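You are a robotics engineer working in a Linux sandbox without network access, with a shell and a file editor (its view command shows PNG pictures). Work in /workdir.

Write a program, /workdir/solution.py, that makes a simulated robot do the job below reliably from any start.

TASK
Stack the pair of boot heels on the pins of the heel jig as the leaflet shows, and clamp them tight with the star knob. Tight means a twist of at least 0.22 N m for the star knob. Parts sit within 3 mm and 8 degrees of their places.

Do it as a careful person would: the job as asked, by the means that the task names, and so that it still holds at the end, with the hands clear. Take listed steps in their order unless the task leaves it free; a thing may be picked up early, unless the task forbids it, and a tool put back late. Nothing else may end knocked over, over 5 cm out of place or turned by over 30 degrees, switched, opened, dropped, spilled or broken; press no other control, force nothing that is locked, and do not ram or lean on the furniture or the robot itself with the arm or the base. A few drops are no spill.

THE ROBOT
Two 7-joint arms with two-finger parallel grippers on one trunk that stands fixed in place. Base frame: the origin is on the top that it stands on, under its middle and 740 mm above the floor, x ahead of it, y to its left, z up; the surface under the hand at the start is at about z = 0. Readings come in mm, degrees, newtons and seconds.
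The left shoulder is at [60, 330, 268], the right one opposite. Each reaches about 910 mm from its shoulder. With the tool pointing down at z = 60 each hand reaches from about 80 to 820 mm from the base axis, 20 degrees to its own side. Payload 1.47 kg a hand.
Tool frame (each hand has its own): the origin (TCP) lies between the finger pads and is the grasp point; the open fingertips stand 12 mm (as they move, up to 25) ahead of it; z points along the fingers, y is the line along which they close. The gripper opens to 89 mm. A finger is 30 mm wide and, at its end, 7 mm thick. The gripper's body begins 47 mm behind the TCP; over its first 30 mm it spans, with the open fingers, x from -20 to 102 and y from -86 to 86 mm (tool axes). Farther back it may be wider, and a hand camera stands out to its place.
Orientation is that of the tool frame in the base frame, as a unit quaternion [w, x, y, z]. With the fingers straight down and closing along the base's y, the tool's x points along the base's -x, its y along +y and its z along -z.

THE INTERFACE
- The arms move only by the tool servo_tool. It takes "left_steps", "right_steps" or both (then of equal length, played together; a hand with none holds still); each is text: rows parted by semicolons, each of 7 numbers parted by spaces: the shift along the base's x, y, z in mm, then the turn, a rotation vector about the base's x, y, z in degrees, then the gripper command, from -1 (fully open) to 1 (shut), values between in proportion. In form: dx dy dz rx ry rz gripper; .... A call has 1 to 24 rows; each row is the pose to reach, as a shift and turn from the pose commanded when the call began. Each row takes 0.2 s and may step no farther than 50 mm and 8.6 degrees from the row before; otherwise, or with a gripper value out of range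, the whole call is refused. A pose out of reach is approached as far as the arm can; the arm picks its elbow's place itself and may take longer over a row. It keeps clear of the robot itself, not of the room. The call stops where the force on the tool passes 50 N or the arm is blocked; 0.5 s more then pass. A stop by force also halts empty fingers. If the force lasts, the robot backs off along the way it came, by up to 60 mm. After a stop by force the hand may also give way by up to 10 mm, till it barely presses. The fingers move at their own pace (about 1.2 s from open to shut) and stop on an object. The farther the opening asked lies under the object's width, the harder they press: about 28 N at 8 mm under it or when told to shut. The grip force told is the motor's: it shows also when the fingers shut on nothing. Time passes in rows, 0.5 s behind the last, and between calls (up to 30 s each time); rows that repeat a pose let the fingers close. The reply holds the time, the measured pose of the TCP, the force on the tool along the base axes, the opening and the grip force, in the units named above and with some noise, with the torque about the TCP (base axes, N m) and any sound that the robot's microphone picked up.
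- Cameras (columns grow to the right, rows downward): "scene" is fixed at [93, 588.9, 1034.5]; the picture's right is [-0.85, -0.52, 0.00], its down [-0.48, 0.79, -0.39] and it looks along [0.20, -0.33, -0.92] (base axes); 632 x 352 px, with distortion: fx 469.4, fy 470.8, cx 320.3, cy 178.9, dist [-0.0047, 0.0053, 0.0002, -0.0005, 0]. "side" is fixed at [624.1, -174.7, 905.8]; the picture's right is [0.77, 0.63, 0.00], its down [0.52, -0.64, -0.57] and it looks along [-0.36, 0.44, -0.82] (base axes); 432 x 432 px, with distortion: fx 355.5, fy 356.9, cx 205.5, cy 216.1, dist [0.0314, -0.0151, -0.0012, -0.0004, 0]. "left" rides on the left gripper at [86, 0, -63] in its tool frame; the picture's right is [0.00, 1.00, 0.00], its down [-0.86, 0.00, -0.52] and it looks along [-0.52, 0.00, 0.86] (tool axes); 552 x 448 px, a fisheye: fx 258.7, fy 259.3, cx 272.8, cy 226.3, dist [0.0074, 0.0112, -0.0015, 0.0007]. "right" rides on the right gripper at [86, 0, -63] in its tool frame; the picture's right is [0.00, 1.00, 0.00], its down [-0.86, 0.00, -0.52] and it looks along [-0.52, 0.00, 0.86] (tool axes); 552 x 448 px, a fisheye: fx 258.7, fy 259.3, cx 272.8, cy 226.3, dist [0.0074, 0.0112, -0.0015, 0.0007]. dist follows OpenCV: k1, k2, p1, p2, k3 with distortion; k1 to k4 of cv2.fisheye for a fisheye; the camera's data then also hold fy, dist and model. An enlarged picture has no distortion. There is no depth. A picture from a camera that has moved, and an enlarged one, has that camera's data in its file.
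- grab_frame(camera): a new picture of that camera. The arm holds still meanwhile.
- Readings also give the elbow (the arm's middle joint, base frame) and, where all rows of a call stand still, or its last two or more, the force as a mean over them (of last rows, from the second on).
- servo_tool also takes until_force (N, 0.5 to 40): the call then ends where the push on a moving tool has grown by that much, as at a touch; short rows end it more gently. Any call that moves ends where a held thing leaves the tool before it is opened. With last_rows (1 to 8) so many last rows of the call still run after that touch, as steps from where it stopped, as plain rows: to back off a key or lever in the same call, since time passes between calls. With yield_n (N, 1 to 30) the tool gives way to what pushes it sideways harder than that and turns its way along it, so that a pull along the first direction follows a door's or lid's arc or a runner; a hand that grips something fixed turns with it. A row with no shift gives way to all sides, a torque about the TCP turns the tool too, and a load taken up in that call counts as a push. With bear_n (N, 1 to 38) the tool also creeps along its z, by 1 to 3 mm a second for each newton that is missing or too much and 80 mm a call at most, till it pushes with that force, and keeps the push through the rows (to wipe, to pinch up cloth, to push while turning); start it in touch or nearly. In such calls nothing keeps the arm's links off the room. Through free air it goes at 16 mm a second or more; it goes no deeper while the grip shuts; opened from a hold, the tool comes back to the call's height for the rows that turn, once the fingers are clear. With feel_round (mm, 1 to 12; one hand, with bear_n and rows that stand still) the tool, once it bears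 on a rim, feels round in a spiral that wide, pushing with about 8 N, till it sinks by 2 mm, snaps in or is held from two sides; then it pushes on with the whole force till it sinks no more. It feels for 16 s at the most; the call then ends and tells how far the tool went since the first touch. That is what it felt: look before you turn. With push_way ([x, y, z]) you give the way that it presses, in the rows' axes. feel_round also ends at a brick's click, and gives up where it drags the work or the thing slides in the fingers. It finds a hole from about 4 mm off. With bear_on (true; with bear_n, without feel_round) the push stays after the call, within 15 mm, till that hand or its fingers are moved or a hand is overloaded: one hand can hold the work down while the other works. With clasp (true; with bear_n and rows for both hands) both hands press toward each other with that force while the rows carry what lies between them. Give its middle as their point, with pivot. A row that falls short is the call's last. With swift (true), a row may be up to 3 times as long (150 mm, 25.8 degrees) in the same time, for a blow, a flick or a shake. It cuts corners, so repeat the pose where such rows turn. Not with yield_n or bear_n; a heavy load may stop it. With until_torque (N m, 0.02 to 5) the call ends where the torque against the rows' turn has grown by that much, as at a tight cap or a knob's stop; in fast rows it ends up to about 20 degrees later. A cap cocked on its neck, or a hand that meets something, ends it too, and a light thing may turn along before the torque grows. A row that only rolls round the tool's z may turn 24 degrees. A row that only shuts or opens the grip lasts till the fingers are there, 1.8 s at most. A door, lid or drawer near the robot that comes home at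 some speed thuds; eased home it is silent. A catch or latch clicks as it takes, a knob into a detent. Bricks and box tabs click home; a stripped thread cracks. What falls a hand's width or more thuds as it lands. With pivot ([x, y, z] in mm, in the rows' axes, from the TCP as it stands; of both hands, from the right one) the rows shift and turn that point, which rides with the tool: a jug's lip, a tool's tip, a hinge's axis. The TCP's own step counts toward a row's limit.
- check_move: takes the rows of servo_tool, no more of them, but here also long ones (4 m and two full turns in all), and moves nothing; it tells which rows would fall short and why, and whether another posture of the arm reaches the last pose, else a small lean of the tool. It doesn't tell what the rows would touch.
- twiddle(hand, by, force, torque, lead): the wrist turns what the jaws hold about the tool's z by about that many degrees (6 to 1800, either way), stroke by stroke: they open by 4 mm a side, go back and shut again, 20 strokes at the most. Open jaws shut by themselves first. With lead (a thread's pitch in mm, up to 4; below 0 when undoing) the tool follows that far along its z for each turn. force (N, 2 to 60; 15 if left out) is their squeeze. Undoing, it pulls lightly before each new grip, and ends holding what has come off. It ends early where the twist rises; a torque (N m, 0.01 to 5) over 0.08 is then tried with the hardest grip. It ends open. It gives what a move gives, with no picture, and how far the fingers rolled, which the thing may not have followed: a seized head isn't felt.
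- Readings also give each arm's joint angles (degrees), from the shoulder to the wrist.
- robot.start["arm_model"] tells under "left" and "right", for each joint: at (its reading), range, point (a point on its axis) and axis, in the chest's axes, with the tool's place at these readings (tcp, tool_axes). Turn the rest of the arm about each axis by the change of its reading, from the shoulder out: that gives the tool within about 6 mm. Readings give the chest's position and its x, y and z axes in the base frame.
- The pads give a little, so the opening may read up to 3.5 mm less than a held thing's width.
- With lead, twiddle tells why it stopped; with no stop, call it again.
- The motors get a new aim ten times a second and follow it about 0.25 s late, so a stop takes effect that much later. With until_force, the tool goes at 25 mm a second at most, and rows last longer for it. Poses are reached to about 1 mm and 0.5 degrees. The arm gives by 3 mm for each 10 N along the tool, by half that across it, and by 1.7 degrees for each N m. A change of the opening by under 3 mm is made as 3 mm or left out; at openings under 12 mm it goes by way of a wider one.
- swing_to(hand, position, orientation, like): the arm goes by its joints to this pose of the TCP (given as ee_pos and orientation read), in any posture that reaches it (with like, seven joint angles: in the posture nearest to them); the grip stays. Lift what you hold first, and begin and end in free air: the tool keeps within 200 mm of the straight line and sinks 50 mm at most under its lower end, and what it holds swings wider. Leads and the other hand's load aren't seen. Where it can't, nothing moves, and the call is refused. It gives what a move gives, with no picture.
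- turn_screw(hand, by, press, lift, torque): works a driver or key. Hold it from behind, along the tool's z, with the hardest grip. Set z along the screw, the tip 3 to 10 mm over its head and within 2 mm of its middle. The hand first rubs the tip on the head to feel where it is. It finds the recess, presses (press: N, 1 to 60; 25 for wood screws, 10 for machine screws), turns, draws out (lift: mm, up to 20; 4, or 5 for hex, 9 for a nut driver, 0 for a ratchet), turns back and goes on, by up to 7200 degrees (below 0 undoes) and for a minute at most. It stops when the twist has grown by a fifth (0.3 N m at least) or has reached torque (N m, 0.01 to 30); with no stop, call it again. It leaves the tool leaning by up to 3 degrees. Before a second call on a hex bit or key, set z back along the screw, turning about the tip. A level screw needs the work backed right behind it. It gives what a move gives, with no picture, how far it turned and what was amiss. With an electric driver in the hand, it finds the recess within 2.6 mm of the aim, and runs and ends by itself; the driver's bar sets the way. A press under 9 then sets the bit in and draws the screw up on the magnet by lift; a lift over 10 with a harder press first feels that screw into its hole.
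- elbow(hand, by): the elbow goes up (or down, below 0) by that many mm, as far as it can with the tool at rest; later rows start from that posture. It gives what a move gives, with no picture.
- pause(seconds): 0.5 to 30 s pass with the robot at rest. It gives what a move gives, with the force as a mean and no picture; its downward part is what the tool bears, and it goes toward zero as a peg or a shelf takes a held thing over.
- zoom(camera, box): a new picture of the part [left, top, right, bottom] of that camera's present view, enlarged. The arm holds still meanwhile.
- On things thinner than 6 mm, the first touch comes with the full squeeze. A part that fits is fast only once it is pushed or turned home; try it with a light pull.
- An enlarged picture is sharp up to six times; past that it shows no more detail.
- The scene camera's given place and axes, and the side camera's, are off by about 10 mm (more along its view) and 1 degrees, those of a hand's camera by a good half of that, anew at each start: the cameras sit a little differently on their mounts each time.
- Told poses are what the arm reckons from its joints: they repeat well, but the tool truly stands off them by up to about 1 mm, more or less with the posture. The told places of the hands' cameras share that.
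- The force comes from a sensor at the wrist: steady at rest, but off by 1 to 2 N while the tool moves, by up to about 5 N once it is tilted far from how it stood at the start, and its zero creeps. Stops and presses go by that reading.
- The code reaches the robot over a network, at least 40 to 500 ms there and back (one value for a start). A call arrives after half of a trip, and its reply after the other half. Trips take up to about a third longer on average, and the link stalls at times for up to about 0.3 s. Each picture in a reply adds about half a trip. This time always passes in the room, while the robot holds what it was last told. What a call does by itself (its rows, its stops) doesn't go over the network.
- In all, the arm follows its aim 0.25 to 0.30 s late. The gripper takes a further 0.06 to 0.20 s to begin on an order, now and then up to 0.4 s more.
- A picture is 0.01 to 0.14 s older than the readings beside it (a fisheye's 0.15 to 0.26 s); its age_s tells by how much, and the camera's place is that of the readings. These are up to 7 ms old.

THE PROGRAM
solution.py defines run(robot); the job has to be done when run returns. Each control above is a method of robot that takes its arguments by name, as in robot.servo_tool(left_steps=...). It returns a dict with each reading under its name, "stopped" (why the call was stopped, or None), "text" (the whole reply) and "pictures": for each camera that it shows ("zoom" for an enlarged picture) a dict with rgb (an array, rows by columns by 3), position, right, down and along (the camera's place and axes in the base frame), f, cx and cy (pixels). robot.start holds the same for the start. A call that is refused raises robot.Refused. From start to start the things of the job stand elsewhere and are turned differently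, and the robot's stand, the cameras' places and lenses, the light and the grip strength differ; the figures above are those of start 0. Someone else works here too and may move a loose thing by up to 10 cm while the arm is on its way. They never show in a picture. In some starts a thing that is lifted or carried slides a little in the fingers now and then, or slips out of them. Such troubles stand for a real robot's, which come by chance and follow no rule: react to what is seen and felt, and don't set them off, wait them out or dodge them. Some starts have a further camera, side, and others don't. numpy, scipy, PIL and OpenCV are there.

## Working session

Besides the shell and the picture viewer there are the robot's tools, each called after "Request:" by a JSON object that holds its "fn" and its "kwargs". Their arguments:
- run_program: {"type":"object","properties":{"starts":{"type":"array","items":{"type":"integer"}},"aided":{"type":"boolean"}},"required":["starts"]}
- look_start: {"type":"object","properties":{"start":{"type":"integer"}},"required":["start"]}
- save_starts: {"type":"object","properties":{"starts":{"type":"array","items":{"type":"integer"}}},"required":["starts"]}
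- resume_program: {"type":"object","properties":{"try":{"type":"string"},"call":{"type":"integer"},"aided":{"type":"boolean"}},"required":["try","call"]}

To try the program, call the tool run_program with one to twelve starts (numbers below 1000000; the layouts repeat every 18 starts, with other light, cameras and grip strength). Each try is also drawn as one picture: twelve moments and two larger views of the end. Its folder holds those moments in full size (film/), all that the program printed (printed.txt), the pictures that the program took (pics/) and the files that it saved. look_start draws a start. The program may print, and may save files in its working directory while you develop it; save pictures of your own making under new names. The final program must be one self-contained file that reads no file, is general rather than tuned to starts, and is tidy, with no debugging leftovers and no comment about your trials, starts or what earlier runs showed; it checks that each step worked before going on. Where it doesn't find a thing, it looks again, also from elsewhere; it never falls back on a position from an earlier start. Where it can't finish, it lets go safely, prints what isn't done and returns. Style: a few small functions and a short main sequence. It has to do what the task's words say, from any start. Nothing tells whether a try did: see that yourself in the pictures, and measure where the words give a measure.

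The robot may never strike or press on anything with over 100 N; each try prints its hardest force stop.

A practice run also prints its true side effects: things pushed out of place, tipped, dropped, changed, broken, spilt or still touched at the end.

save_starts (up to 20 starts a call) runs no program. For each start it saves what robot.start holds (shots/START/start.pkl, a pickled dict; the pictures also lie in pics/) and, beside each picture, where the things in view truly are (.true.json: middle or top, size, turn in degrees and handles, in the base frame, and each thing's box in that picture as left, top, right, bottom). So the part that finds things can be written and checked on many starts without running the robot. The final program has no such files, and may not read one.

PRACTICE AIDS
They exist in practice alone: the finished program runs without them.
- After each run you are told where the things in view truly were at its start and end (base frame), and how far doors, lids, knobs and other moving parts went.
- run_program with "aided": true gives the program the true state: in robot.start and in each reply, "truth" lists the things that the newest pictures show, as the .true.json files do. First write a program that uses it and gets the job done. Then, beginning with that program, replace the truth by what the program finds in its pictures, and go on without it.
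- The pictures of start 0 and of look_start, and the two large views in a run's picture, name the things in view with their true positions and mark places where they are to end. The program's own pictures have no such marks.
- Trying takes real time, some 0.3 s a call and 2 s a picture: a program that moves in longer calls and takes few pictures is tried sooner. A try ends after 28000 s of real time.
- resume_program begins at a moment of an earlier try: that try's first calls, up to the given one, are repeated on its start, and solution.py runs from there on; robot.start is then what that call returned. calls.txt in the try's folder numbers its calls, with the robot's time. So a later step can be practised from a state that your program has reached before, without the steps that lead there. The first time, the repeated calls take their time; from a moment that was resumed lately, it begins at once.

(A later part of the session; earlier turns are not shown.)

```bash
cd /workdir; ls; wc -l src/*.py; cat mk.sh; cat src/p1.py src/p2.py
```

```text
e1.py
e2.py
e3.py
e4.py
e5.py
e6.py
e7.py
fit0.py
geo.py
kin.py
lib0.py
mk.sh
mont.py
pics
runs
shots
slides.py
sm.sh
solution.py
src
start0
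t1.py
t2.py
t3.py
t4.py
t5.py
t6.py
t7.py
v
x3.npy
   26 src/collect.py
   73 src/dbg.py
   11 src/exp.py
   30 src/knobx.py
  156 src/p1.py
  223 src/p2.py
  146 src/p3.py
  154 src/p4.py
  240 src/p5.py
   20 src/probe.py
   20 src/resume.py
 1099 total
cd /workdir; cat src/p[1-9].py ${1:+src/$1.py} ${2:+src/$2.py} > solution.py && python -c "import ast;ast.parse(open('solution.py').read())"
"""Stack two boot heels on the heel jig and clamp them with the star knob.

Lengths are in mm, angles in degrees. A pose is a 4 x 4 matrix in the base frame.
A part's own frame lies in the middle of its underside.
"""
from collections import namedtuple
from contextlib import suppress
from dataclasses import dataclass
from itertools import combinations

import cv2
import numpy as np
from scipy import fft
from scipy.ndimage import gaussian_filter1d, maximum_filter
from scipy.optimize import least_squares
from scipy.spatial.transform import Rotation


class Trouble(Exception):
    """A step went wrong."""


class Missing(Trouble):
    """A thing shows nowhere, so that trying again is of no use."""


# ---------------------------------------------------------------- poses

def turn(rotation_vector):
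    return Rotation.from_rotvec(rotation_vector, degrees=True).as_matrix()


def turn_between(a, b):
    """The rotation vector, in base axes, that takes pose a's axes to pose b's."""
    return Rotation.from_matrix(b[:3, :3] @ a[:3, :3].T).as_rotvec(degrees=True)


def frame(position, axes):
    pose = np.eye(4)
    pose[:3, :3], pose[:3, 3] = axes, position
    return pose


def at(x=0.0, y=0.0, z=0.0, yaw=0.0, pitch=0.0):
    return frame([x, y, z], turn([0, 0, yaw]) @ turn([0, pitch, 0]))


def pointing_down(x, y, z, heading, tilt=0.0):
    """A pose of the tool. The hand's camera stands out towards the heading, and a tilt leans it that way."""
    return at(x, y, z, heading, tilt) @ np.diag([1.0, -1, -1, 1])


def nudged(pose, step):
    """The pose after a shift and a turn (six numbers) along its own axes."""
    return pose @ frame(step[:3], turn(step[3:6]))


def at_height(pose, z):
    return at(z=z - pose[2, 3]) @ pose


def levelled(pose, z):
    return at(pose[0, 3], pose[1, 3], z, yaw_of(pose))


def carry(pose, points):
    return np.asarray(points, float) @ pose[:3, :3].T + pose[:3, 3]


def yaw_of(pose):
    return np.degrees(np.arctan2(pose[1, 0], pose[0, 0]))


def lean_of(pose):
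    return np.degrees(np.arccos(min(1.0, abs(pose[2, 2]))))


def apart(a, b):
    """The level distance between two poses."""
    return np.linalg.norm(a[:2, 3] - b[:2, 3])


def wrap(angle, period=360.0):
    return (angle + period / 2) % period - period / 2


# ---------------------------------------------------------------- shapes

def contour(corners, spacing=1.5):
    """Evenly spaced points round a polygon, with their outward normals (rows: x, y, nx, ny)."""
    corners = np.vstack([corners, corners[:1]])
    sides = np.diff(corners, axis=0)
    lengths = np.linalg.norm(sides, axis=1)
    run = np.r_[0, np.cumsum(lengths)]
    along = np.arange(spacing / 2, run[-1], spacing)
    k = np.searchsorted(run, along) - 1
    way = sides[k] / lengths[k, None]
    return np.c_[corners[k] + way * (along - run[k])[:, None], way[:, 1], -way[:, 0]]


def arc(x, y, radius, start=0, end=357, count=120):
    angle = np.radians(np.linspace(start, end, count))
    return np.c_[x + radius * np.cos(angle), y + radius * np.sin(angle)]


def heel_rim(half):
    """A heel's outline: round at the back, its straight breast towards +x."""
    breast = [[29, 1 - half], [31, 3 - half], [31, half - 3], [29, half - 1]]
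    return contour(np.vstack([arc(-3, 0, half, 90, 270), breast]))


def bores(*circles):
    return np.vstack([np.zeros((0, 4))] + [contour(arc(*c), 1.0) for c in circles])


@dataclass(frozen=True, eq=False)
class Part:
    name: str
    rim: np.ndarray       # the outline of its top face
    holes: np.ndarray
    height: float
    wall: float           # how far its side reaches down from the top face
    rest: float           # the height of its underside where it is laid out
    symmetry: float       # it looks the same after this turn
    colour: tuple         # ranges of log(red / green), log(green / blue) and log(light) against the table
    width: float = 0.0    # between the fingers
    grip_x: float = 0.0   # where along its x the fingers take it
    grip_z: float = 0.0   # how far down they reach


def lift(name, half, height, colour):
    """A layer of the heel. It is taken close to its breast, where the fingers pass the jig's stud."""
    return Part(name, heel_rim(half), bores((-14, 0, 2.9), (14, 0, 2.9)), height, height, 21, 360, colour,
                width=2 * half - 1, grip_x=22.5, grip_z=-4)


ANY, GREY = (-9, 9), (-0.13, 0.13)
LIFTS = (lift("rubber top piece", 26.5, 7, (GREY, GREY, (-9, -0.55))),
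         lift("dark leather lift", 27.0, 6, ((0.26, 0.6), (0.05, 0.5), (-9, -0.1))),
         lift("pale leather lift", 27.5, 6, ((0.06, 0.26), (0.18, 0.55), (-0.6, 9))),
         lift("fibre seat lift", 28.0, 6, ((0.6, 1.6), (-0.1, 0.5), ANY)))
PLATE = Part("press plate", contour(np.array([[78, -26], [78, 26], [-78, 26], [-78, -26]]), 2.5),
             bores((0, 0, 4.8), *[(x, y, 3.6) for x in (-43, 43) for y in (-14, 14)]),
             8, 8, 14, 180, ((-1, -0.12), (-1, -0.12), ANY), width=52, grip_z=-6)
SPACER = Part("brass spacer", contour(arc(0, 0, 12), 1.0), bores((0, 0, 4.5)),
              10, 10, 0, 30, ((-0.1, 0.45), (0.2, 2), ANY), width=24, grip_z=1)
KNOB = Part("star knob", contour(arc(0, 0, 20.3 + 2.7 * np.cos(np.radians(np.arange(120) * 18))), 1.0),
            bores(), 27, 12.7, 0, 60, (GREY, GREY, ANY), width=40.5, grip_z=7)

HEEL_Y = {"right": -43.0, "left": 43.0}
JIG_TOP, PIN_TOP, STUD_TOP = 12.0, 43.0, 67.5
LEAD_IN, PITCH = 6.0, 1.25    # the knob slips this far onto the stud before its thread begins
TIGHT, AIM = 0.3, 0.42        # N m: the least twist taken as tight, with room for noise, and the twist aimed at
PRINT = Part("printed heel outline", heel_rim(29.45), bores(), 0, 0, JIG_TOP, 360, (GREY, GREY, ANY))
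JIG = Part("heel jig", np.vstack([PRINT.rim + [0, y, 0, 0] for y in HEEL_Y.values()]), bores(),
           0, 0, JIG_TOP, 360, (GREY, GREY, (-0.6, 9)))


# ---------------------------------------------------------------- seeing

Sighting = namedtuple("Sighting", "score pose view")


class View:
    """A picture and the camera that took it. mount corrects the camera's told place."""

    def __init__(self, picture, mount=np.zeros(6), tool=None, opening=None):
        self.lens, self.mount, self.tool, self.opening = picture, mount, tool, opening
        self.told = frame(picture["position"], np.c_[picture["right"], picture["down"], picture["along"]])
        self.image = np.log(picture["rgb"].astype(np.float32) + 6)

    @property
    def eye(self):
        return nudged(self.told, self.mount)[:3, 3]

    def pixels(self, points, mount=None):
        camera, lens = nudged(self.told, self.mount if mount is None else mount), self.lens
        local = (points - camera[:3, 3]) @ camera[:3, :3]
        ray = local[..., :2] / np.maximum(local[..., 2:], 1e-3)
        r = np.linalg.norm(ray, axis=-1, keepdims=True) + 1e-9
        if lens.get("model") == "fisheye":
            angle = np.arctan(r)
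            ray = ray * angle * np.polyval([*lens["dist"][::-1], 1], angle ** 2) / r
        elif "dist" in lens:
            ray = ray * np.polyval([*lens["dist"][1::-1], 1], np.minimum(r, 1.2) ** 2)
        return ray * [lens["f"], lens.get("fy", lens["f"])] + [lens["cx"] - 0.5, lens["cy"] - 0.5]

    def shows(self, points):
        """Which points lie in the picture and clear of the fingers."""
        pixel = self.pixels(points)
        inside = ((pixel > 3) & (pixel < np.array(self.image.shape[1::-1]) - 4)).all(-1)
        if self.lens.get("model") == "fisheye":
            inside &= np.linalg.norm(pixel - [self.lens["cx"], self.lens["cy"]], axis=-1) < 1.05 * self.lens["f"]
        if self.tool is not None:
            covered = np.zeros(self.image.shape[:2], np.uint8)
            for box in finger_boxes(self.opening, margin=1.0):
                corners = self.pixels(carry(self.tool, box)).clip(-9999, 9999)
                cv2.fillConvexPoly(covered, cv2.convexHull(corners.round().astype(np.int32)), 1)
            inside &= sample(covered, pixel) == 0
        return inside


def fingertip(opening):
    """How far the fingertips stand ahead of the TCP; they swing on links."""
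    return np.sqrt(54 ** 2 - (opening / 2 - 9.5) ** 2) - 28.8


def finger_boxes(opening, margin):
    """The corners of each finger's pad and knuckle in the tool frame."""
    tip, face = fingertip(opening), opening / 2
    spans = [((face - margin, face + 9 + margin), (tip - 45, tip + margin)),
             ((face + 3, face + 15 + margin), (tip - 45, tip - 7)),
             ((face - 3, face + 45), (tip - 75, tip - 40))]
    return [[[x, sign * y, z] for x in (-15 - margin, 15 + margin) for y in ys for z in zs]
            for sign in (-1, 1) for ys, zs in spans]


def sample(image, pixels):
    grid = pixels.reshape(-1, pixels.shape[-2], 2).astype(np.float32)
    values = cv2.remap(image, grid, None, cv2.INTER_LINEAR, borderMode=cv2.BORDER_REPLICATE)
    return values.reshape(pixels.shape[:-1] + image.shape[2:])


def edge_field(image, blur):
    """The edges' directions as doubled angles, of length near one where an edge is clear."""
    smooth = cv2.GaussianBlur(image, (0, 0), 0.8)
    gx, gy = (cv2.Sobel(smooth, cv2.CV_32F, *order, scale=1 / 8) for order in ((1, 0), (0, 1)))
    field = np.dstack([(gx * gx - gy * gy).mean(2), (2 * gx * gy).mean(2), (gx * gx + gy * gy).mean(2)])
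    field = field[..., :2] / (field[..., 2:] + 0.025 ** 2)
    return cv2.GaussianBlur(field, (0, 0), blur)


def doubled(normals):
    x, y = normals[..., 0], normals[..., 1]
    return np.stack([x * x - y * y, 2 * x * y], -1)


def colour_of(logs):
    return np.concatenate([-np.diff(logs, axis=-1), logs.mean(-1, keepdims=True)], -1)


def table_colour(view):
    """The commonest colour among the picture's lighter pixels."""
    colours = colour_of(view.image[::4, ::4].reshape(-1, 3))
    colours = colours[colours[:, 2] > np.percentile(colours[:, 2], 35)]
    grey = np.median(colours, 0)
    for width in (0.12, 0.08, 0.05):
        grey = np.median(colours[np.linalg.norm(colours[:, :2] - grey[:2], axis=1) < width], 0)
    return grey


def has_colour(view, part, pose, grey):
    """Whether most of the part's top face has its colour."""
    inside = np.hstack([part.rim[:, :2] - part.rim[:, 2:] * depth for depth in (3, 5.5)]).reshape(-1, 2)
    colours = colour_of(sample(view.image, view.pixels(carry(pose, np.c_[inside, [part.height] * len(inside)]))))
    sectors = np.array([np.median(sector, 0) for sector in np.array_split(colours - grey, 6)])
    low, high = np.array(part.colour).T
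    return ((low < sectors) & (sectors < high)).all(1).sum() >= 4


def spot(view, part, z, area, cell=2.0):
    """Where the part's shape and colour show, lying flat at height z in area (x0, y0, x1, y1)."""
    xs, ys = np.arange(area[0], area[2], cell), np.arange(area[1], area[3], cell)
    ground = np.dstack([*np.meshgrid(xs, ys), np.full((len(ys), len(xs)), z + part.height)])
    field = edge_field(sample(view.image, view.pixels(ground)), 0.7) * view.shows(ground)[..., None]
    radius = np.linalg.norm(part.rim[:, :2], axis=1).max() / cell
    size = [fft.next_fast_len(n + int(radius) + 2) for n in field.shape[:2]]
    spectrum = fft.fft2((field @ [1, 1j]).astype(np.complex64), size)
    yaws, scores = np.arange(0, part.symmetry, min(15, 90 / radius)), []
    edges = np.vstack([part.rim, part.holes, part.holes]) if part is SPACER else part.rim
    for yaw in yaws:
        axes = turn([0, 0, yaw])[:2, :2]
        cells = (edges[:, :2] @ axes.T / cell).round().astype(int)
        kernel = np.zeros(size, np.complex64)
        np.add.at(kernel, (cells[:, 1], cells[:, 0]), doubled(edges[:, 2:] @ axes.T) @ [1, 1j] / len(cells))
        scores.append(fft.ifft2(spectrum * fft.fft2(kernel).conj()).real[:len(ys), :len(xs)].copy())
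    best, which, grey = np.max(scores, 0), np.argmax(scores, 0), table_colour(view)
    peaks = np.argwhere((best == maximum_filter(best, int(min(radius, 30 / cell)))) & (best > 0.35))
    found = [Sighting(best[r, c], at(xs[c], ys[r], z, yaws[which[r, c]]), view) for r, c in peaks]
    return sorted((s for s in found if has_colour(view, part, s.pose, grey)), key=lambda s: -s.score)


def visible_edges(view, pieces, pose):
    """Points and directions, in the pose's frame, along the edges of pieces (part, offset) that show."""
    points, ways, printed = [], [], []
    for part, offset in pieces:
        eye = carry(np.linalg.inv(pose @ offset), view.eye)
        sight = eye - np.c_[part.rim[:, :2], np.full(len(part.rim), part.height)]
        facing = (sight[:, :2] * part.rim[:, 2:]).sum(1) / sight[:, 2] * part.wall > 1.5
        for curve, z in ((part.rim, part.height), (part.holes, part.height),
                         (part.rim[facing], part.height - part.wall)):
            points.append(carry(offset, np.c_[curve[:, :2], np.full(len(curve), z)]))
            ways.append(np.c_[-curve[:, 3], curve[:, 2], np.zeros(len(curve))] @ offset[:3, :3].T)
            printed += [part.wall == 0] * len(curve)
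    points, ways = np.vstack(points), np.vstack(ways)
    keep = view.shows(carry(pose, points))
    if keep.sum() < 20:
        raise Trouble(f"the {pieces[0][0].name} is out of view")
    return points[keep], ways[keep], np.array(printed)[keep]


def project_edges(view, pose, points, ways):
    """The edge points' pixels, their normals in the picture, and the pixels to a millimetre."""
    pixel = view.pixels(carry(pose, points))
    way = view.pixels(carry(pose, points + 0.1 * ways)) - pixel
    normal = way[:, ::-1] * [1, -1] / (np.linalg.norm(way, axis=1, keepdims=True) + 1e-9)
    return pixel, normal, 10 * np.percentile(np.linalg.norm(way, axis=1), 80)


def shifts(x, y, z=0.0, step=1.5, z_step=1.5):
    """A grid of poses, shifted by up to x, y and z either way."""
    grid = np.meshgrid(*(np.arange(-(r // s), r // s + 1) * s for r, s in ((x, step), (y, step), (z, z_step))))
    poses = np.tile(np.eye(4), (grid[0].size, 1, 1))
    poses[:, :3, 3] = np.reshape(grid, (3, -1)).T
    return poses


def best_pose(view, pieces, pose, trials):
    """Of the trials (poses near to pose), the one at which the pieces' edges fall best on the picture's."""
    points, ways, _ = visible_edges(view, pieces, pose)
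    _, normal, scale = project_edges(view, pose, points, ways)
    shrink = min(1.0, 1.5 / scale)
    field = edge_field(cv2.resize(view.image, None, fx=shrink, fy=shrink, interpolation=cv2.INTER_AREA), 1.0)
    pixels = view.pixels(points[::2] @ trials[:, :3, :3].transpose(0, 2, 1) + trials[:, None, :3, 3])
    return trials[np.argmax((sample(field, (pixels + 0.5) * shrink - 0.5) * doubled(normal[::2])).sum((1, 2)))]


def match_edges(view, pieces, pose, reach):
    """For each edge point, the pixel of the clearest edge (or printed line) within reach of it."""
    points, ways, printed = visible_edges(view, pieces, pose)
    pixel, normal, scale = project_edges(view, pose, points, ways)
    span = reach * scale + 1
    steps = np.arange(-span - 5, span + 5, 0.5)
    across = pixel[:, None] + steps[:, None] * normal[:, None]
    along = (normal[:, ::-1] * [1, -1])[:, None]
    profile = np.mean([sample(view.image, across + k * along) for k in (-2, -1, 0, 1, 2)], 0)
    width = max(1.6, 0.6 * scale)
    strength = np.where(printed[:, None], gaussian_filter1d(profile.mean(2), width, order=2) * width,
                        np.linalg.norm(gaussian_filter1d(profile, 2.4, axis=1, order=1), axis=2))
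    peak = np.where(abs(steps) <= span, strength * np.exp(-0.5 * (steps / span) ** 2), -1).argmax(1)
    before, top, after = (strength[np.arange(len(peak)), peak + k] for k in (-1, 0, 1))
    offset = steps[peak] + 0.25 * (after - before) / np.maximum(2 * top - before - after, 1e-6)
    clear = (top >= before) & (top >= after) & (top > 0.004)
    return points, pixel + (offset * clear)[:, None] * normal, normal * (clear / scale)[:, None]


def misfit(view, pose, match, mount=None):
    points, pixel, normal = match
    return ((view.pixels(carry(pose, points), mount) - pixel) * normal).sum(1)


def fit(view, pieces, pose, doubt, squeeze=0.0):
    """Draw the pieces onto the picture's edges; the score is the share of the edges that were met.

    doubt: how far each of the pose's six numbers may be off. squeeze: by what share the width may."""
    def posed(step):
        return nudged(pose, step[:6] * doubt) @ np.diag([1, 1 + step[6] * squeeze, 1, 1])

    step = np.zeros(7)
    for reach in (2.5, 1.5, 1.0, 0.6):
        match = match_edges(view, pieces, posed(step), reach)
        step = least_squares(lambda s: np.r_[misfit(view, posed(s), match), 0.15 * s], step,
                             loss=robust(len(match[0]), reach / 4), max_nfev=12).x
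    match = match_edges(view, pieces, posed(step), 1.5)
    met = (abs(misfit(view, posed(step), match)) < 0.4) & match[2].any(1)
    return Sighting(met.mean(), nudged(pose, step[:6] * doubt), view)


def robust(count, width):
    """A loss that forgives outliers among the first count residuals and is square for the rest."""
    def loss(z):
        soft = np.where(np.arange(len(z)) < count, 1 / width ** 2, 1e-9)
        u = 1 + z * soft
        return np.array([np.log1p(z * soft) / soft, 1 / u, -soft / u ** 2])
    return loss


def alone(part):
    return [(part, np.eye(4))]
```

```bash
cd /workdir; cat src/p3.py src/p4.py
```

```text
# ---------------------------------------------------------------- moving

FULL_OPENING = 88.9
CRUISE = 118.0    # the TCP's height on the way: what it holds then clears the stud


def gap(a, b):
    """How far two poses of the tool differ; a degree counts as 2 mm."""
    return max(np.linalg.norm(a[:3, 3] - b[:3, 3]), 2 * np.linalg.norm(turn_between(a, b)))


class Hand:
    """An arm with its gripper and its camera."""

    def __init__(self, robot, side):
        self.robot, self.side = robot, side
        self.shoulder = np.add(robot.start["arm_model"][side]["point"][0], robot.start["chest position"])
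        self.mount = np.zeros(6)    # the camera's error, found by calibrate
        self.jig = None             # the jig's pose as this arm reckons it
        self.fence = np.inf         # beyond this x stands the leaflet: there the hand only goes to and fro
        self.grip = -1.0
        self.source = None          # the tool's pose where it took what it holds
        self.read(robot.start)
        self.first_view = View(robot.start["pictures"][side], self.mount, self.pose, self.opening)

    def read(self, reply):
        w, x, y, z = reply[f"{self.side}_orientation"]
        self.pose = frame(reply[f"{self.side}_ee_pos"], Rotation.from_quat([x, y, z, w]).as_matrix())
        self.opening = reply[f"{self.side}_grip_width"]
        self.moment = np.array(reply[f"{self.side}_moment"])
        return reply

    def look(self, points=None):
        """The camera's whole picture, or an enlarged one round the points."""
        if points is None:
            picture = self.robot.grab_frame(camera=self.side)["pictures"][self.side]
        else:
            self.read(self.robot.pause(seconds=0.5))
            pixels = self.first_view.pixels(carry(self.first_view.tool @ np.linalg.inv(self.pose), points))
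            size = np.array(self.first_view.image.shape[1::-1])
            half = np.clip(np.ptp(pixels, axis=0).max() / 2, 46, size.min() / 2 - 1)
            middle = np.clip((pixels.min(0) + pixels.max(0)) / 2, half, size - half)
            box = [int(v) for v in (*(middle - half), *(middle + half))]
            picture = self.robot.zoom(camera=self.side, box=box)["pictures"]["zoom"]
        return View(picture, self.mount, self.pose, self.opening)

    def bearing(self, pose):
        x, y = pose[:2, 3] - self.shoulder[:2]
        return np.degrees(np.arctan2(y, x))

    def radius(self, pose):
        return np.linalg.norm(pose[:2, 3] - self.shoulder[:2])

    def roll(self, pose):
        """How far the wrist's last joint stands from the middle of its range at this pose."""
        return wrap(yaw_of(pose) - self.bearing(pose))

    def kept_within(self, pose, nearest, farthest=np.inf):
        radius = self.radius(pose)
        return at(*(pose[:2, 3] - self.shoulder[:2]) * (np.clip(radius, nearest, farthest) / radius - 1)) @ pose

    def reaches(self, pose):
        """Whether the arm, neither folded up nor stretched, takes this pose."""
        line = carry(pose, [0, 0, -247]) - self.shoulder
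        along = line @ pose[:3, 2]
        return 150 < np.hypot(along, np.sqrt(line @ line - along ** 2) - 76) < 630 and abs(self.roll(pose)) < 160

    def route(self, start, goal, step=40.0):
        """Poses on the straight way, but round the shoulder, and turning the way that the wrist can."""
        spin = self.roll(goal) - self.roll(start) + self.bearing(goal) - self.bearing(start)
        lean, shift = turn_between(at(yaw=spin) @ start, goal), goal[:3, 3] - start[:3, 3]
        count = int(max(np.linalg.norm(shift) / step, (abs(spin) + np.linalg.norm(lean)) / 7.5)) + 1
        nearest = min(230, self.radius(start), self.radius(goal))
        return [self.kept_within(frame(start[:3, 3] + t * shift, turn(t * lean) @ turn([0, 0, t * spin])
                                       @ start[:3, :3]), nearest) for t in np.arange(1, count + 1) / count]

    def rows(self, poses):
        steps = [(*(pose[:3, 3] - self.pose[:3, 3]), *turn_between(self.pose, pose), self.grip) for pose in poses]
        return {f"{self.side}_steps": ";".join(" ".join(f"{v:.3f}" for v in step) for step in steps)}

    def play(self, poses, **options):
        """Go through the poses; tells why the arm stopped, if it did."""
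        return self.read(self.robot.servo_tool(**self.rows(poses), **options))["stopped"]

    def go(self, goal, within=2.0):
        """Move through free air."""
        for _ in range(4):
            if gap(self.pose, goal) < within:
                return
            poses = self.route(self.pose, goal, step=32)[:22]
            stopped = self.play(poses + poses[-1:])
            if stopped:
                raise Trouble(f"the {self.side} arm stopped: {stopped}")
        if gap(self.pose, goal) > 2:
            raise Trouble(f"the {self.side} arm fell short")

    def feel(self, goal, force):
        """Move slowly till the goal or a touch; tells how much of the way is left."""
        self.play(self.route(self.pose, goal, step=4)[:24], until_force=force)
        return np.linalg.norm(self.pose[:3, 3] - goal[:3, 3])

    def set_opening(self, opening):
        self.grip = float(np.clip(1 - 2 * opening / FULL_OPENING, -1, 1))
        self.play([self.pose] * 2)

    def waypoints(self, goal):
        """Up, back behind the fence, across, and forward to above the goal."""
        up, over = (at_height(pose, max(pose[2, 3], CRUISE)) for pose in (self.pose, goal))
        return [up, *(at(x=min(0, self.fence - pose[0, 3])) @ pose for pose in (up, over)), over]

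    def swing(self, goal, posture):
        """Go by the joints to near this posture; straight moves let the elbow drift out to the walls."""
        x, y, z, w = Rotation.from_matrix(goal[:3, :3]).as_quat().tolist()
        with suppress(self.robot.Refused):
            reply = self.robot.swing_to(hand=self.side, position=goal[:3, 3].tolist(), orientation=[w, x, y, z],
                                        like=[float(angle) for angle in posture])
            if self.read(reply)["stopped"]:
                raise Trouble(f"the {self.side} arm stopped: {reply['stopped']}")

    def travel(self, goal, posture=None):
        """Go to above the goal; in straight lines if the hand holds something."""
        up, back, across, over = self.waypoints(goal)
        self.go(up)
        self.go(back)
        if self.grip < 1 and gap(self.pose, across) > 30:
            mirror = 1 if self.side == "right" else -1
            elbow_up = [mirror * self.bearing(across) - 12, 0, 12, 130, 0, 60, -mirror * self.roll(across)]
            self.swing(across, posture or elbow_up)
        self.go(across)
        self.go(over)

    def can_get_to(self, goal):
        stops = [self.pose, *self.waypoints(goal), goal]
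        poses = [pose for a, b in zip(stops, stops[1:]) if gap(a, b) > 2 for pose in self.route(a, b)[::-4][::-1]]
        return "short" not in self.robot.check_move(**self.rows(poses[-24:] or [goal]))["text"]

    def view_from(self, pose, points=None):
        """Take a picture from as near to the pose as the arm gets with ease."""
        self.travel(self.kept_within(pose, 250, 76 + np.sqrt(610 ** 2 - (pose[2, 3] - 21) ** 2)))
        return self.look(points)

    def park(self):
        """Get out of the other arm's way, with the elbow turned in."""
        self.travel(pointing_down(self.shoulder[0] + 300, self.shoulder[1], 520, 0), [-30, -24, 18, 88, 8, 112, 18])


# ---------------------------------------------------------------- finding things

SURVEY = {"right": ((-330, -90), (-330, 90), (-100, 90), (130, 90), (160, -60)),
          "left": ((330, 90), (400, 10), (330, -50))}    # the hand's y and heading for each picture
BENCH_LEFT = 360.0    # so far to the left of the jig the hand keeps clear of the wall


class Bench:
    """The hands, and what is known of the work."""

    def __init__(self, robot):
        self.hands = [Hand(robot, "right"), Hand(robot, "left")]
        self.at_work = self.hands[1]
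        self.views = {}     # each hand's survey, while it is up to date
        self.surveys = 0
        self.jig = None
        self.placed = []    # (part, its pose in the jig's frame)

    def uppermost(self):
        """What shows on the jig: the plate, or else each heel's top layer or printed outline."""
        tops = {}
        for part, seat in [(PRINT, at(0, y, JIG_TOP)) for y in HEEL_Y.values()] + self.placed:
            if part is PLATE:
                return [(part, seat)]
            tops[round(seat[1, 3])] = (part, seat)
        return list(tops.values())


def take(bench, hand):
    """Make this hand the one at work."""
    if hand is not bench.at_work:
        bench.at_work.park()
        bench.at_work = hand
    if hand.jig is None and bench.jig is not None:
        calibrate(hand, bench.uppermost(), bench.jig)


def survey(bench):
    """Take pictures over the table: with the right hand, then with the left, then anew from other places."""
    if len(bench.views) == 2:
        bench.views.clear()
    hand = bench.hands[len(bench.views)]
    bench.surveys += hand.side == "right"
    x = (380, 330, 280)[bench.surveys % 3]
    poses = [pointing_down(x, y, 290, heading) for y, heading in SURVEY[hand.side]
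             if hand.side == "right" or y < bench.jig[1, 3] + BENCH_LEFT]
    if poses:
        take(bench, hand)
    bench.views[hand.side] = [hand.view_from(pose) for pose in poses]


def sightings(views, part):
    return sorted((s for view in views
                   for s in spot(view, part, part.rest, (40, view.eye[1] - 400, 620, view.eye[1] + 400))[:6]),
                  key=lambda s: -s.score)


def crossing(a, b, part):
    """The part's pose where the lines of sight of two sightings cross, and by how much they miss."""
    eyes = np.array([a.view.eye, b.view.eye])
    rays = np.array([carry(s.pose, [0, 0, part.height]) for s in (a, b)]) - eyes
    ends = eyes + rays * np.linalg.lstsq(np.c_[rays[0], -rays[1]], eyes[1] - eyes[0], rcond=None)[0][:, None]
    x, y, z = ends.mean(0)
    return at(x, y, z - part.height, yaw_of(a.pose)), np.linalg.norm(ends[0] - ends[1])


def candidates(views, part):
    """The places at which two views agree that the part lies, the surest first."""
    agreed = []
    for a, b in combinations(sightings(views, part), 2):
        if (apart(a.pose, b.pose) < 50 and np.linalg.norm(a.view.eye - b.view.eye) > 70
                and abs(wrap(yaw_of(a.pose) - yaw_of(b.pose), part.symmetry)) < 16):
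            pose, miss = crossing(a, b, part)
            if miss < 6 and -14 < pose[2, 3] < 48:
                laid_out = -13 < pose[2, 3] - part.rest < 9
                agreed.append(Sighting((a.score + b.score) / 2 + 0.15 * laid_out, a.pose if laid_out else pose, a.view))
    agreed.sort(key=lambda s: -s.score)
    return [s for k, s in enumerate(agreed) if all(apart(s.pose, t.pose) > 20 for t in agreed[:k])]


def extent(pieces, pose, margin):
    """Points round the pieces, to frame a picture."""
    return np.vstack([carry(pose @ offset, np.c_[part.rim[:, :2] + margin * part.rim[:, 2:], [z] * len(part.rim)])
                      for part, offset in pieces for z in (0, part.height)])


def reconcile(matches, jig):
    """The camera's error and the jig's pose that best suit all the matches (view, its matched edges)."""
    def misfits(v):
        edges = [misfit(view, jig @ at(v[6], v[7], yaw=v[8]), match, v[:6]) for view, match in matches]
        return np.concatenate([*edges, v[:6] * [0.05, 0.05, 0.05, 0.4, 0.4, 0.4]])

    found = least_squares(misfits, np.zeros(9)).x
    found = least_squares(misfits, found, loss=robust(sum(len(match[0]) for _, match in matches), 0.15))
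    if np.median(abs(found.fun)) > 0.3:
        raise Trouble("the views of the heel jig do not agree")
    return found.x[:6], jig @ at(*found.x[6:8], yaw=found.x[8])


def calibrate(hand, pieces, jig):
    """Find the camera's error and the jig's pose together, from views of the jig all round."""
    hand.mount[:] = 0
    matches, trials = [], np.vstack([shifts(24, 24, 8, z_step=8) @ at(yaw=yaw) for yaw in (-3, 0, 3)])
    for x, y, z, heading in ((0, 0, 280, 0), (0, -30, 150, 80), (0, 55, 125, 0), (0, -55, 125, 0), (0, 30, 150, -60)):
        view = hand.view_from(jig @ pointing_down(x, y, z, heading), extent(pieces, jig, 25))
        seen = fit(view, pieces, best_pose(view, pieces, jig, jig @ trials), (5, 5, 5, 1, 1, 2))
        if seen.score < 0.5:
            raise Trouble("the heel jig does not show clearly")
        matches.append((view, match_edges(view, pieces, seen.pose, 0.6)))
        hand.mount[:], jig = reconcile(matches, jig)
    hand.jig = jig


def find_jig(bench):
    hand = bench.hands[0]
    for _ in range(3):
        bench.views.clear()
        with suppress(Trouble):
            survey(bench)
        for sighting in sightings(bench.views.get("right", []), JIG)[:3]:
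            with suppress(Trouble):
                calibrate(hand, bench.uppermost(), levelled(sighting.pose, 0))
                bench.jig = hand.jig
                for each in bench.hands:
                    each.fence = bench.jig[0, 3] + 100
                return
    raise Missing("the heel jig was not found")


def find(bench, part, seat, rejected):
    """The part's likeliest place. A heel's layers come from the board on that heel's side."""
    taken = [bench.jig @ pose for other, pose in bench.placed if other is part]
    for attempt in range(7):
        if attempt or not bench.views:
            survey(bench)
        sure = attempt < 2
        for seen in candidates(sum(bench.views.values(), []), part):
            own_side = (seen.pose[1, 3] - bench.jig[1, 3]) * seat[1, 3] >= 0 or seen.pose[2, 3] != part.rest
            if (seen.score > (0.72 if sure else 0.5) and (own_side or not sure)
                    and all(apart(seen.pose, pose) > 15 for pose in taken + rejected)):
                return seen
    raise Missing(f"the {part.name} was not found")


def examine(hand, part, pose, reach):
    """The part's exact pose from an enlarged picture, if it lies within reach of this one."""
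    view = hand.look(extent(alone(part), pose, reach + 4))
    trials = np.vstack([pose @ shifts(reach, reach, reach, z_step=6) @ at(yaw=yaw) for yaw in (-4, 0, 4)])
    seen = fit(view, alone(part), best_pose(view, alone(part), pose, trials), (3, 3, 4, 3, 3, 3))
    if seen.score < 0.55:
        raise Trouble(f"the {part.name} is not where it was seen")
    return seen
```

```bash
cd /workdir; cat src/p5.py src/dbg.py src/resume.py
```

```text
# ---------------------------------------------------------------- choosing a grip

Plan = namedtuple("Plan", "cost hand hold seat")    # hold: the tool's pose in the part's frame


def holds(part, pose):
    """The ways to take the part: every heading that suits it, upright or tilted."""
    depth = part.grip_z if abs(pose[2, 3] - part.rest) < 3 else max(part.grip_z, 1.0)
    return [pointing_down(part.grip_x, 0, depth + 15 * np.sin(np.radians(tilt)), heading, tilt)
            @ at(z=-fingertip(part.width))
            for heading in np.arange(0, 360, min(part.symmetry, 180)) for tilt in (0, 6, 12, 17, 21)]


def clears_stud(tool, part):
    """Whether the fingers, at this pose in the jig's frame, can let go without touching the stud."""
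    stud = carry(np.linalg.inv(tool), [[0, 0, z] for z in np.linspace(JIG_TOP, STUD_TOP, 12)])
    boxes = np.array(finger_boxes(part.width + 6, margin=0))
    outside = np.maximum(boxes.min(1) - stud[:, None], stud[:, None] - boxes.max(1)).clip(0)
    return np.linalg.norm(outside, axis=-1).min() > 4.5


def crowding(seen, part, hold):
    """The share of the room beside the part, where the fingers go, that shows edges of other things."""
    view = seen.view
    edges = np.linalg.norm(edge_field(view.image, 1.0), axis=2)
    outline = view.pixels(extent(alone(part), seen.pose, 5))
    cv2.fillConvexPoly(edges, cv2.convexHull(outline.round().astype(np.int32)), 0)
    room = [[x, side * (part.width / 2 + y), 5] for x in range(-18, 19, 3) for y in range(0, 25, 3) for side in (-1, 1)]
    return (sample(edges, view.pixels(carry(seen.pose @ levelled(hold, 0), room))) > 0.5).mean()


def overhang(tool, part):
    """How far the hand reaches towards the leaflet, which leans back."""
    camera = [[108, y, -64] for y in (-25, 25)]
    points = carry(tool, np.vstack([*finger_boxes(part.width + 12, margin=0), camera]))
    return (points[:, 0] - 0.55 * points[:, 2]).max()


def plans(bench, part, seen, seat, failed):
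    """All the ways to bring the part to its seat, the best first."""
    found = []
    for hold in holds(part, seen.pose):
        tool = seen.pose @ hold
        seats = [seat @ at(yaw=yaw) for yaw in np.arange(0, 360, part.symmetry)]
        seats = [pose for pose in seats if clears_stud(pose @ hold, part)]
        cost = (lean_of(hold) * (1 if part in LIFTS else 3) + max(0, overhang(tool, part) - bench.jig[0, 3] - 150)
                + 100 * sum(abs(wrap(yaw_of(tool) - yaw_of(other), 180)) < 20 for other in failed))
        cost += 20 * (abs(yaw_of(hold)) > 90) if part in LIFTS else 200 * crowding(seen, part, hold)
        for hand in bench.hands:
            usable = [pose for pose in seats if hand.reaches(bench.jig @ pose @ hold)]
            if usable and hand.reaches(tool) and hand.reaches(at_height(tool, CRUISE)):
                best = min(usable, key=lambda pose: abs(hand.roll(bench.jig @ pose @ hold)))
                roll = abs(hand.roll(tool)) + abs(hand.roll(bench.jig @ best @ hold))
                found.append(Plan(cost + roll / 60 + 19 * (hand.side == "left"), hand, hold, best))
    return sorted(found, key=lambda plan: plan.cost)


def choose(bench, part, seen, seat, failed):
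    for plan in plans(bench, part, seen, seat, failed):
        take(bench, plan.hand)
        if plan.hand.can_get_to(seen.pose @ plan.hold):
            return plan
    raise Trouble(f"the {part.name} is out of reach")


# ---------------------------------------------------------------- taking and placing

def grasp(hand, part, pose, hold):
    """Close the fingers on the part; gives its pose in the tool's frame."""
    hand.go(at_height(pose @ hold, CRUISE))
    hand.go(at(z=part.height + 10 - hold[2, 3] + fingertip(part.width)) @ pose @ hold)
    seen = examine(hand, part, pose, 3)
    pose = seen.pose if lean_of(seen.pose) > 4 else levelled(seen.pose, seen.pose[2, 3])
    tool = (at_height(pose, part.rest) if abs(pose[2, 3] - part.rest) < 3 else pose) @ hold
    hand.go(at_height(tool, hand.pose[2, 3]), within=0.6)
    if hand.feel(tool, force=6) > 2:
        raise Trouble(f"something is in the way beside the {part.name}")
    hand.set_opening(0)
    hand.source = hand.pose
    if abs(hand.opening - part.width) > 4:
        raise Trouble(f"the fingers missed the {part.name}")
    return np.linalg.inv(hand.pose) @ pose


def fetch(bench, part, seat, rejected, failed):
    """Find the part and take it. Places and grips that prove bad are added to rejected and failed."""
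    seen = find(bench, part, seat, rejected)
    rejected.append(seen.pose)
    plan = choose(bench, part, seen, seat, failed)
    plan.hand.travel(seen.pose @ plan.hold)
    plan.hand.set_opening(part.width + 12)
    pose = examine(plan.hand, part, seen.pose, 12).pose
    rejected.pop()
    failed.append(pose @ plan.hold)
    held = grasp(plan.hand, part, levelled(pose, pose[2, 3]), plan.hold)
    failed.pop()
    return plan, held


def let_go(hand):
    hand.set_opening(hand.opening + 7)
    hand.go(at_height(hand.pose, max(CRUISE, hand.pose[2, 3])))


def put_back(hand):
    """Set down what the hand still holds where it took it, and get clear."""
    hand.read(hand.robot.pause(seconds=1.5))
    if hand.grip == 1 and hand.opening > 3 and gap(hand.pose, hand.source) > 3:
        with suppress(Trouble):
            hand.travel(hand.source)
            hand.feel(hand.source, force=8)
    let_go(hand)


def look_in_hand(hand, part, held):
    """The part's pose in the tool's frame: it may have slid, and rubber is narrower in the grip."""
    view, tips = hand.look(extent(alone(part), hand.pose @ held, 12)), at(z=fingertip(part.width) - 6)
    trials = np.vstack([hand.pose @ tips @ shifts(9, 0, 6) @ at(pitch=pitch) @ np.linalg.inv(tips) @ held
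                        for pitch in range(-24, 25, 3)])
    seen = fit(view, alone(part), best_pose(view, alone(part), hand.pose @ held, trials), (3, 3, 3, 4, 4, 2),
               squeeze=0.05 * (part is LIFTS[0]))
    if seen.score < 0.5:
        raise Trouble(f"the {part.name} does not show between the fingers")
    return np.linalg.inv(hand.pose) @ seen.pose


def sight_jig(bench, hand):
    """The jig's pose as the camera sees it from here, which takes the arm's own error out."""
    pieces = bench.uppermost()
    seen = fit(hand.look(extent(pieces, hand.jig, 6)), pieces, hand.jig, (2, 2, 2, 0.3, 0.3, 1))
    return levelled(seen.pose, seen.pose[2, 3]) if seen.score > 0.5 else hand.jig


def lowered(part, held, pose):
    """The tool's pose that sets the part down at pose, or as low as the fingertips allow."""
    tool = pose @ np.linalg.inv(held)
    tips = carry(tool, [[x, 0, fingertip(part.width)] for x in (-15, 15)])[:, 2].min()
    return at(z=max(0, pose[2, 3] + 0.6 - tips)) @ tool


def thread_on(bench, hand, part, held, seat):
    """Lower the part over the pins or the stud, down to its seat."""
    entry = PIN_TOP if part in LIFTS else STUD_TOP
    caught = PIN_TOP + 4 if part is PLATE else entry - 3
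    over = hand.jig @ seat @ np.linalg.inv(held)
    hand.travel(next((at(x) @ over for x in (-90, 90) if part is PLATE and hand.reaches(at(x) @ over)), over))
    jig = sight_jig(bench, hand)
    hand.travel(over)
    for _ in range(3):
        hand.go(jig @ at_height(seat, entry + 12) @ np.linalg.inv(held))
        held = look_in_hand(hand, part, held)
        if not clears_stud(seat @ np.linalg.inv(held), part):
            raise Trouble(f"the {part.name} has slid in the fingers")
        hand.go(jig @ at_height(seat, entry + 3) @ np.linalg.inv(held), within=0.3)
        hand.feel(lowered(part, held, jig @ seat), force=8)
        if (np.linalg.inv(jig) @ hand.pose @ held)[2, 3] > caught and hand.opening > 3:
            hand.play([hand.pose] * 2, bear_n=8, feel_round=4, push_way=[0, 0, -1])
        if (np.linalg.inv(jig) @ hand.pose @ held)[2, 3] < caught:
            return
    raise Trouble(f"the {part.name} does not go down")


def is_seated(part, plan):
    hand, pose = plan.hand, plan.hand.jig @ plan.seat
    if apart(hand.pose, pose @ plan.hold) > 15:
        hand.travel(pose @ plan.hold)
    seen = fit(hand.look(extent(alone(part), pose, 8)), alone(part), pose, (1, 1, 1, 0.5, 0.5, 2))
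    return seen.score > 0.6 and np.linalg.norm(seen.pose[:3, 3] - pose[:3, 3]) < 3


def stack(bench, part, seat):
    """Bring the part to its seat; after a mishap, look for it anew. Gives the plan that did it."""
    rejected, failed, plan = [], [], None
    for _ in range(8):
        try:
            plan, held = fetch(bench, part, seat, rejected, failed)
            thread_on(bench, plan.hand, part, held, plan.seat)
            let_go(plan.hand)
        except Missing:
            raise
        except Trouble as trouble:
            print(f"Looking again: {trouble}.")
            put_back(bench.at_work)
        if plan and plan.hand is bench.at_work and is_seated(part, plan):
            bench.placed.append((part, plan.seat))
            return plan
        bench.views.clear()
    raise Trouble(f"the {part.name} could not be put in its place")


# ---------------------------------------------------------------- clamping

def twist(hand):
    """The twist that it takes to turn the knob a little farther."""
    unloaded, twists = hand.moment[2], []
    hand.set_opening(0)
    for _ in range(5):
        hand.play([hand.pose @ at(yaw=1.5)] * 3, until_torque=0.8)
        twists.append(hand.moment[2] - unloaded)
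    hand.set_opening(KNOB.width + 20)
    return np.median(twists)


def clamp(hand, seat):
    """Screw the knob, which sits on the stud, down onto the spacer till it is tight."""
    seen = examine(hand, KNOB, hand.jig @ seat, 3)
    grips = [hand.jig @ at(z=seat[2, 3], yaw=yaw_of(seen.pose) - yaw_of(hand.jig)) @ hold
             for hold in holds(KNOB, at()) if lean_of(hold) < 1]
    tool = min(grips, key=lambda grip: abs(hand.roll(grip)))
    hand.set_opening(KNOB.width + 20)
    hand.travel(tool)
    hand.feel(tool, force=6)
    for _ in range(7):
        if hand.read(hand.robot.twiddle(hand=hand.side, by=1800, lead=PITCH, torque=AIM))["stopped"]:
            if tool[2, 3] - hand.pose[2, 3] > 4 and twist(hand) > TIGHT:
                return
    raise Trouble("the star knob did not come tight")


def run(robot):
    bench = Bench(robot)
    steps, z = [], JIG_TOP
    for part in LIFTS:
        steps += [(part, at(0, y, z)) for y in HEEL_Y.values()]
        z += part.height
    steps += [(PLATE, at(z=z, yaw=90)), (SPACER, at(z=z + PLATE.height)), (KNOB, at(z=STUD_TOP - LEAD_IN))]
    try:
        find_jig(bench)
        for part, seat in steps:
            plan = stack(bench, part, seat)
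        clamp(plan.hand, plan.seat)
        print("Both heels are stacked and clamped tight.")
    except (Trouble, robot.Refused) as trouble:
        undone = [f"put on the {part.name}" for part, _ in steps[len(bench.placed):]] + ["tighten the star knob"]
        print(f"Stopped: {trouble}. Still to do: {', '.join(undone)}.")
    with suppress(Trouble, robot.Refused):
        put_back(bench.at_work)
        bench.at_work.park()


# ---- debugging hooks
import pickle, traceback, io
np.set_printoptions(precision=2, suppress=True, linewidth=220)
_LOG, _OUT, _T = [], open('dbg.txt', 'w'), [0.0, 0]
_E = [0]
def _p(*a):
    print('%3d %5.0f' % (_T[1], _T[0]), *a, file=_OUT, flush=True)
def _d(a, b):
    d = np.linalg.inv(a) @ b
    return np.r_[d[:3, 3], Rotation.from_matrix(d[:3, :3]).as_rotvec(degrees=True)]
def _wrap(name, after):
    f = globals()[name]
    def g(*a, **k):
        try:
            r = f(*a, **k)
        except Trouble as t:
            _p('  !!', name, t); raise
        after(r, *a, **k); return r
    globals()[name] = g
def _fit(r, view, pieces, pose, doubt, **k):
    im = np.ascontiguousarray(view.lens['rgb'][:, :, ::-1]); pts = visible_edges(view, pieces, r.pose)[0]
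    for q in view.pixels(carry(r.pose, pts)): cv2.circle(im, (int(q[0] * 4), int(q[1] * 4)), 3, (0, 255, 0), -1, cv2.LINE_AA, 2)
    cv2.putText(im, '%d %s %.2f' % (_T[1], pieces[0][0].name[:6], r.score), (4, 30), 0, 1, (0, 255, 255), 2)
    cv2.imwrite('fit_%03d.jpg' % _T[1], im)
    _LOG.append((_T[1], pieces[0][0].name, dict(view.lens, rgb=cv2.imencode('.png', view.lens['rgb'])[1]), view.mount.copy(), view.tool, view.opening, pose, r.pose, r.score))
    _T.append(r.score)
_wrap('fit', _fit)
_wrap('calibrate', lambda r, h, *a: _p('cal', h.side, h.mount, h.jig[:2, 3], round(yaw_of(h.jig), 2)))
_wrap('survey', lambda r, b: _p('survey', list(b.views)))
_wrap('find', lambda r, b, part, *a: _p('FIND', part.name, '%.2f' % r.score, r.pose[:3, 3], round(yaw_of(r.pose))))
_wrap('choose', lambda r, b, part, seen, *a: _p('  plan', r.hand.side, 'cost %.0f' % r.cost, 'head', round(yaw_of(seen.pose @ r.hold)), 'tilt', round(lean_of(r.hold)), 'seat', round(yaw_of(r.seat @ r.hold))))
_wrap('examine', lambda r, h, part, pose, reach: _p('  exam %.2f' % _T[-1], *((r.pose[:3, 3], _d(pose, r.pose)) if r else ['NONE'])))
_wrap('sight_jig', lambda r, b, h: _p('  jig %.2f' % _T[-1], _d(h.jig, r)))
_wrap('is_seated', lambda r, part, plan: _p('  seated', r, '%.2f' % _T[-1], _d(plan.hand.jig @ plan.seat, _LOG[-1][7])))
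_wrap('twist', lambda r, h: _p('  twist', r))
_wrap('fetch', lambda *a: 0)
_wrap('thread_on', lambda *a: 0)
_wrap('clamp', lambda *a: _p('DONE'))
_wrap('grasp', lambda r, h, *a: _p('  grasp w', h.opening))
_wrap('look_in_hand', lambda r, h, part, held: _p('  inhand %.2f' % _T[-1], _d(held, r), 'w', h.opening))
_feel, _read = Hand.feel, Hand.read
def _rd(self, reply):
    self.last = reply; _T[0] = reply['time_s']
    if 'strokes' in reply: _p('    twiddle', reply['fingers rolled'], reply[self.side + '_ee_pos'])
    _E[0] = max(_E[0], reply['left_elbow'][1])
    if reply['stopped']: _p('    stopped:', reply['stopped'][:150])
    for k in reply:
        if 'sound' in k or 'heard' in k: _p('    ', k, reply[k])
    return _read(self, reply)
def _fl(self, goal, *a, **k):
    r = _feel(self, goal, *a, **k); _p('  feel left', self.pose[:3, 3] - goal[:3, 3], 'F', np.array(self.last[self.side + '_ft_force'])); return r
Hand.read, Hand.feel = _rd, _fl
_run = run
class _Count:
    def __init__(s, r): s._r = r
    def __getattr__(s, n):
        f = getattr(s._r, n)
        if n in ('start', 'Refused'): return f
        def g(**k):
            _T[1] += 1
            try: return f(**k)
            except s._r.Refused as e:
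                _p('    refused', n, str(e)[:200]); raise
        return g
def run(robot):
    try:
        _run(_Count(robot))
    except Exception:
        _p(traceback.format_exc()); print(traceback.format_exc()[-300:])
    _p('END max left elbow', _E[0])
    pickle.dump(_LOG, open('fits.pkl', 'wb'))


def _resume(robot, n):
    start = pickle.load(open(f'/workdir/shots/{n}/start.pkl', 'rb'))
    now = robot.pause(seconds=0.5)
    class R:
        def __getattr__(s, k): return start if k == 'start' else getattr(robot, k)
    bench = Bench(R())
    for h in bench.hands: h.read(now)
    return bench
def _show(h, tag):
    r = h.last
    _p(tag, 'pos', h.pose[:3, 3], 'yaw %.1f' % yaw_of(h.pose), 'w', h.opening, 'F', np.array(r[h.side + '_ft_force']), 'M', h.moment, 'j7', r[h.side + '_joint angles'][6])
def _run(robot):
    bench = _resume(robot, 4)
    h = bench.hands[0]
    h.mount[:] = [4.55, 3.96, -11.04, 0, 0.38, -0.16]
    bench.jig = h.jig = at(267.22, -59.53, 0, -0.1)
    h.fence = 367
    bench.placed = [(PLATE, at(0, 0, 37, 90))]
```

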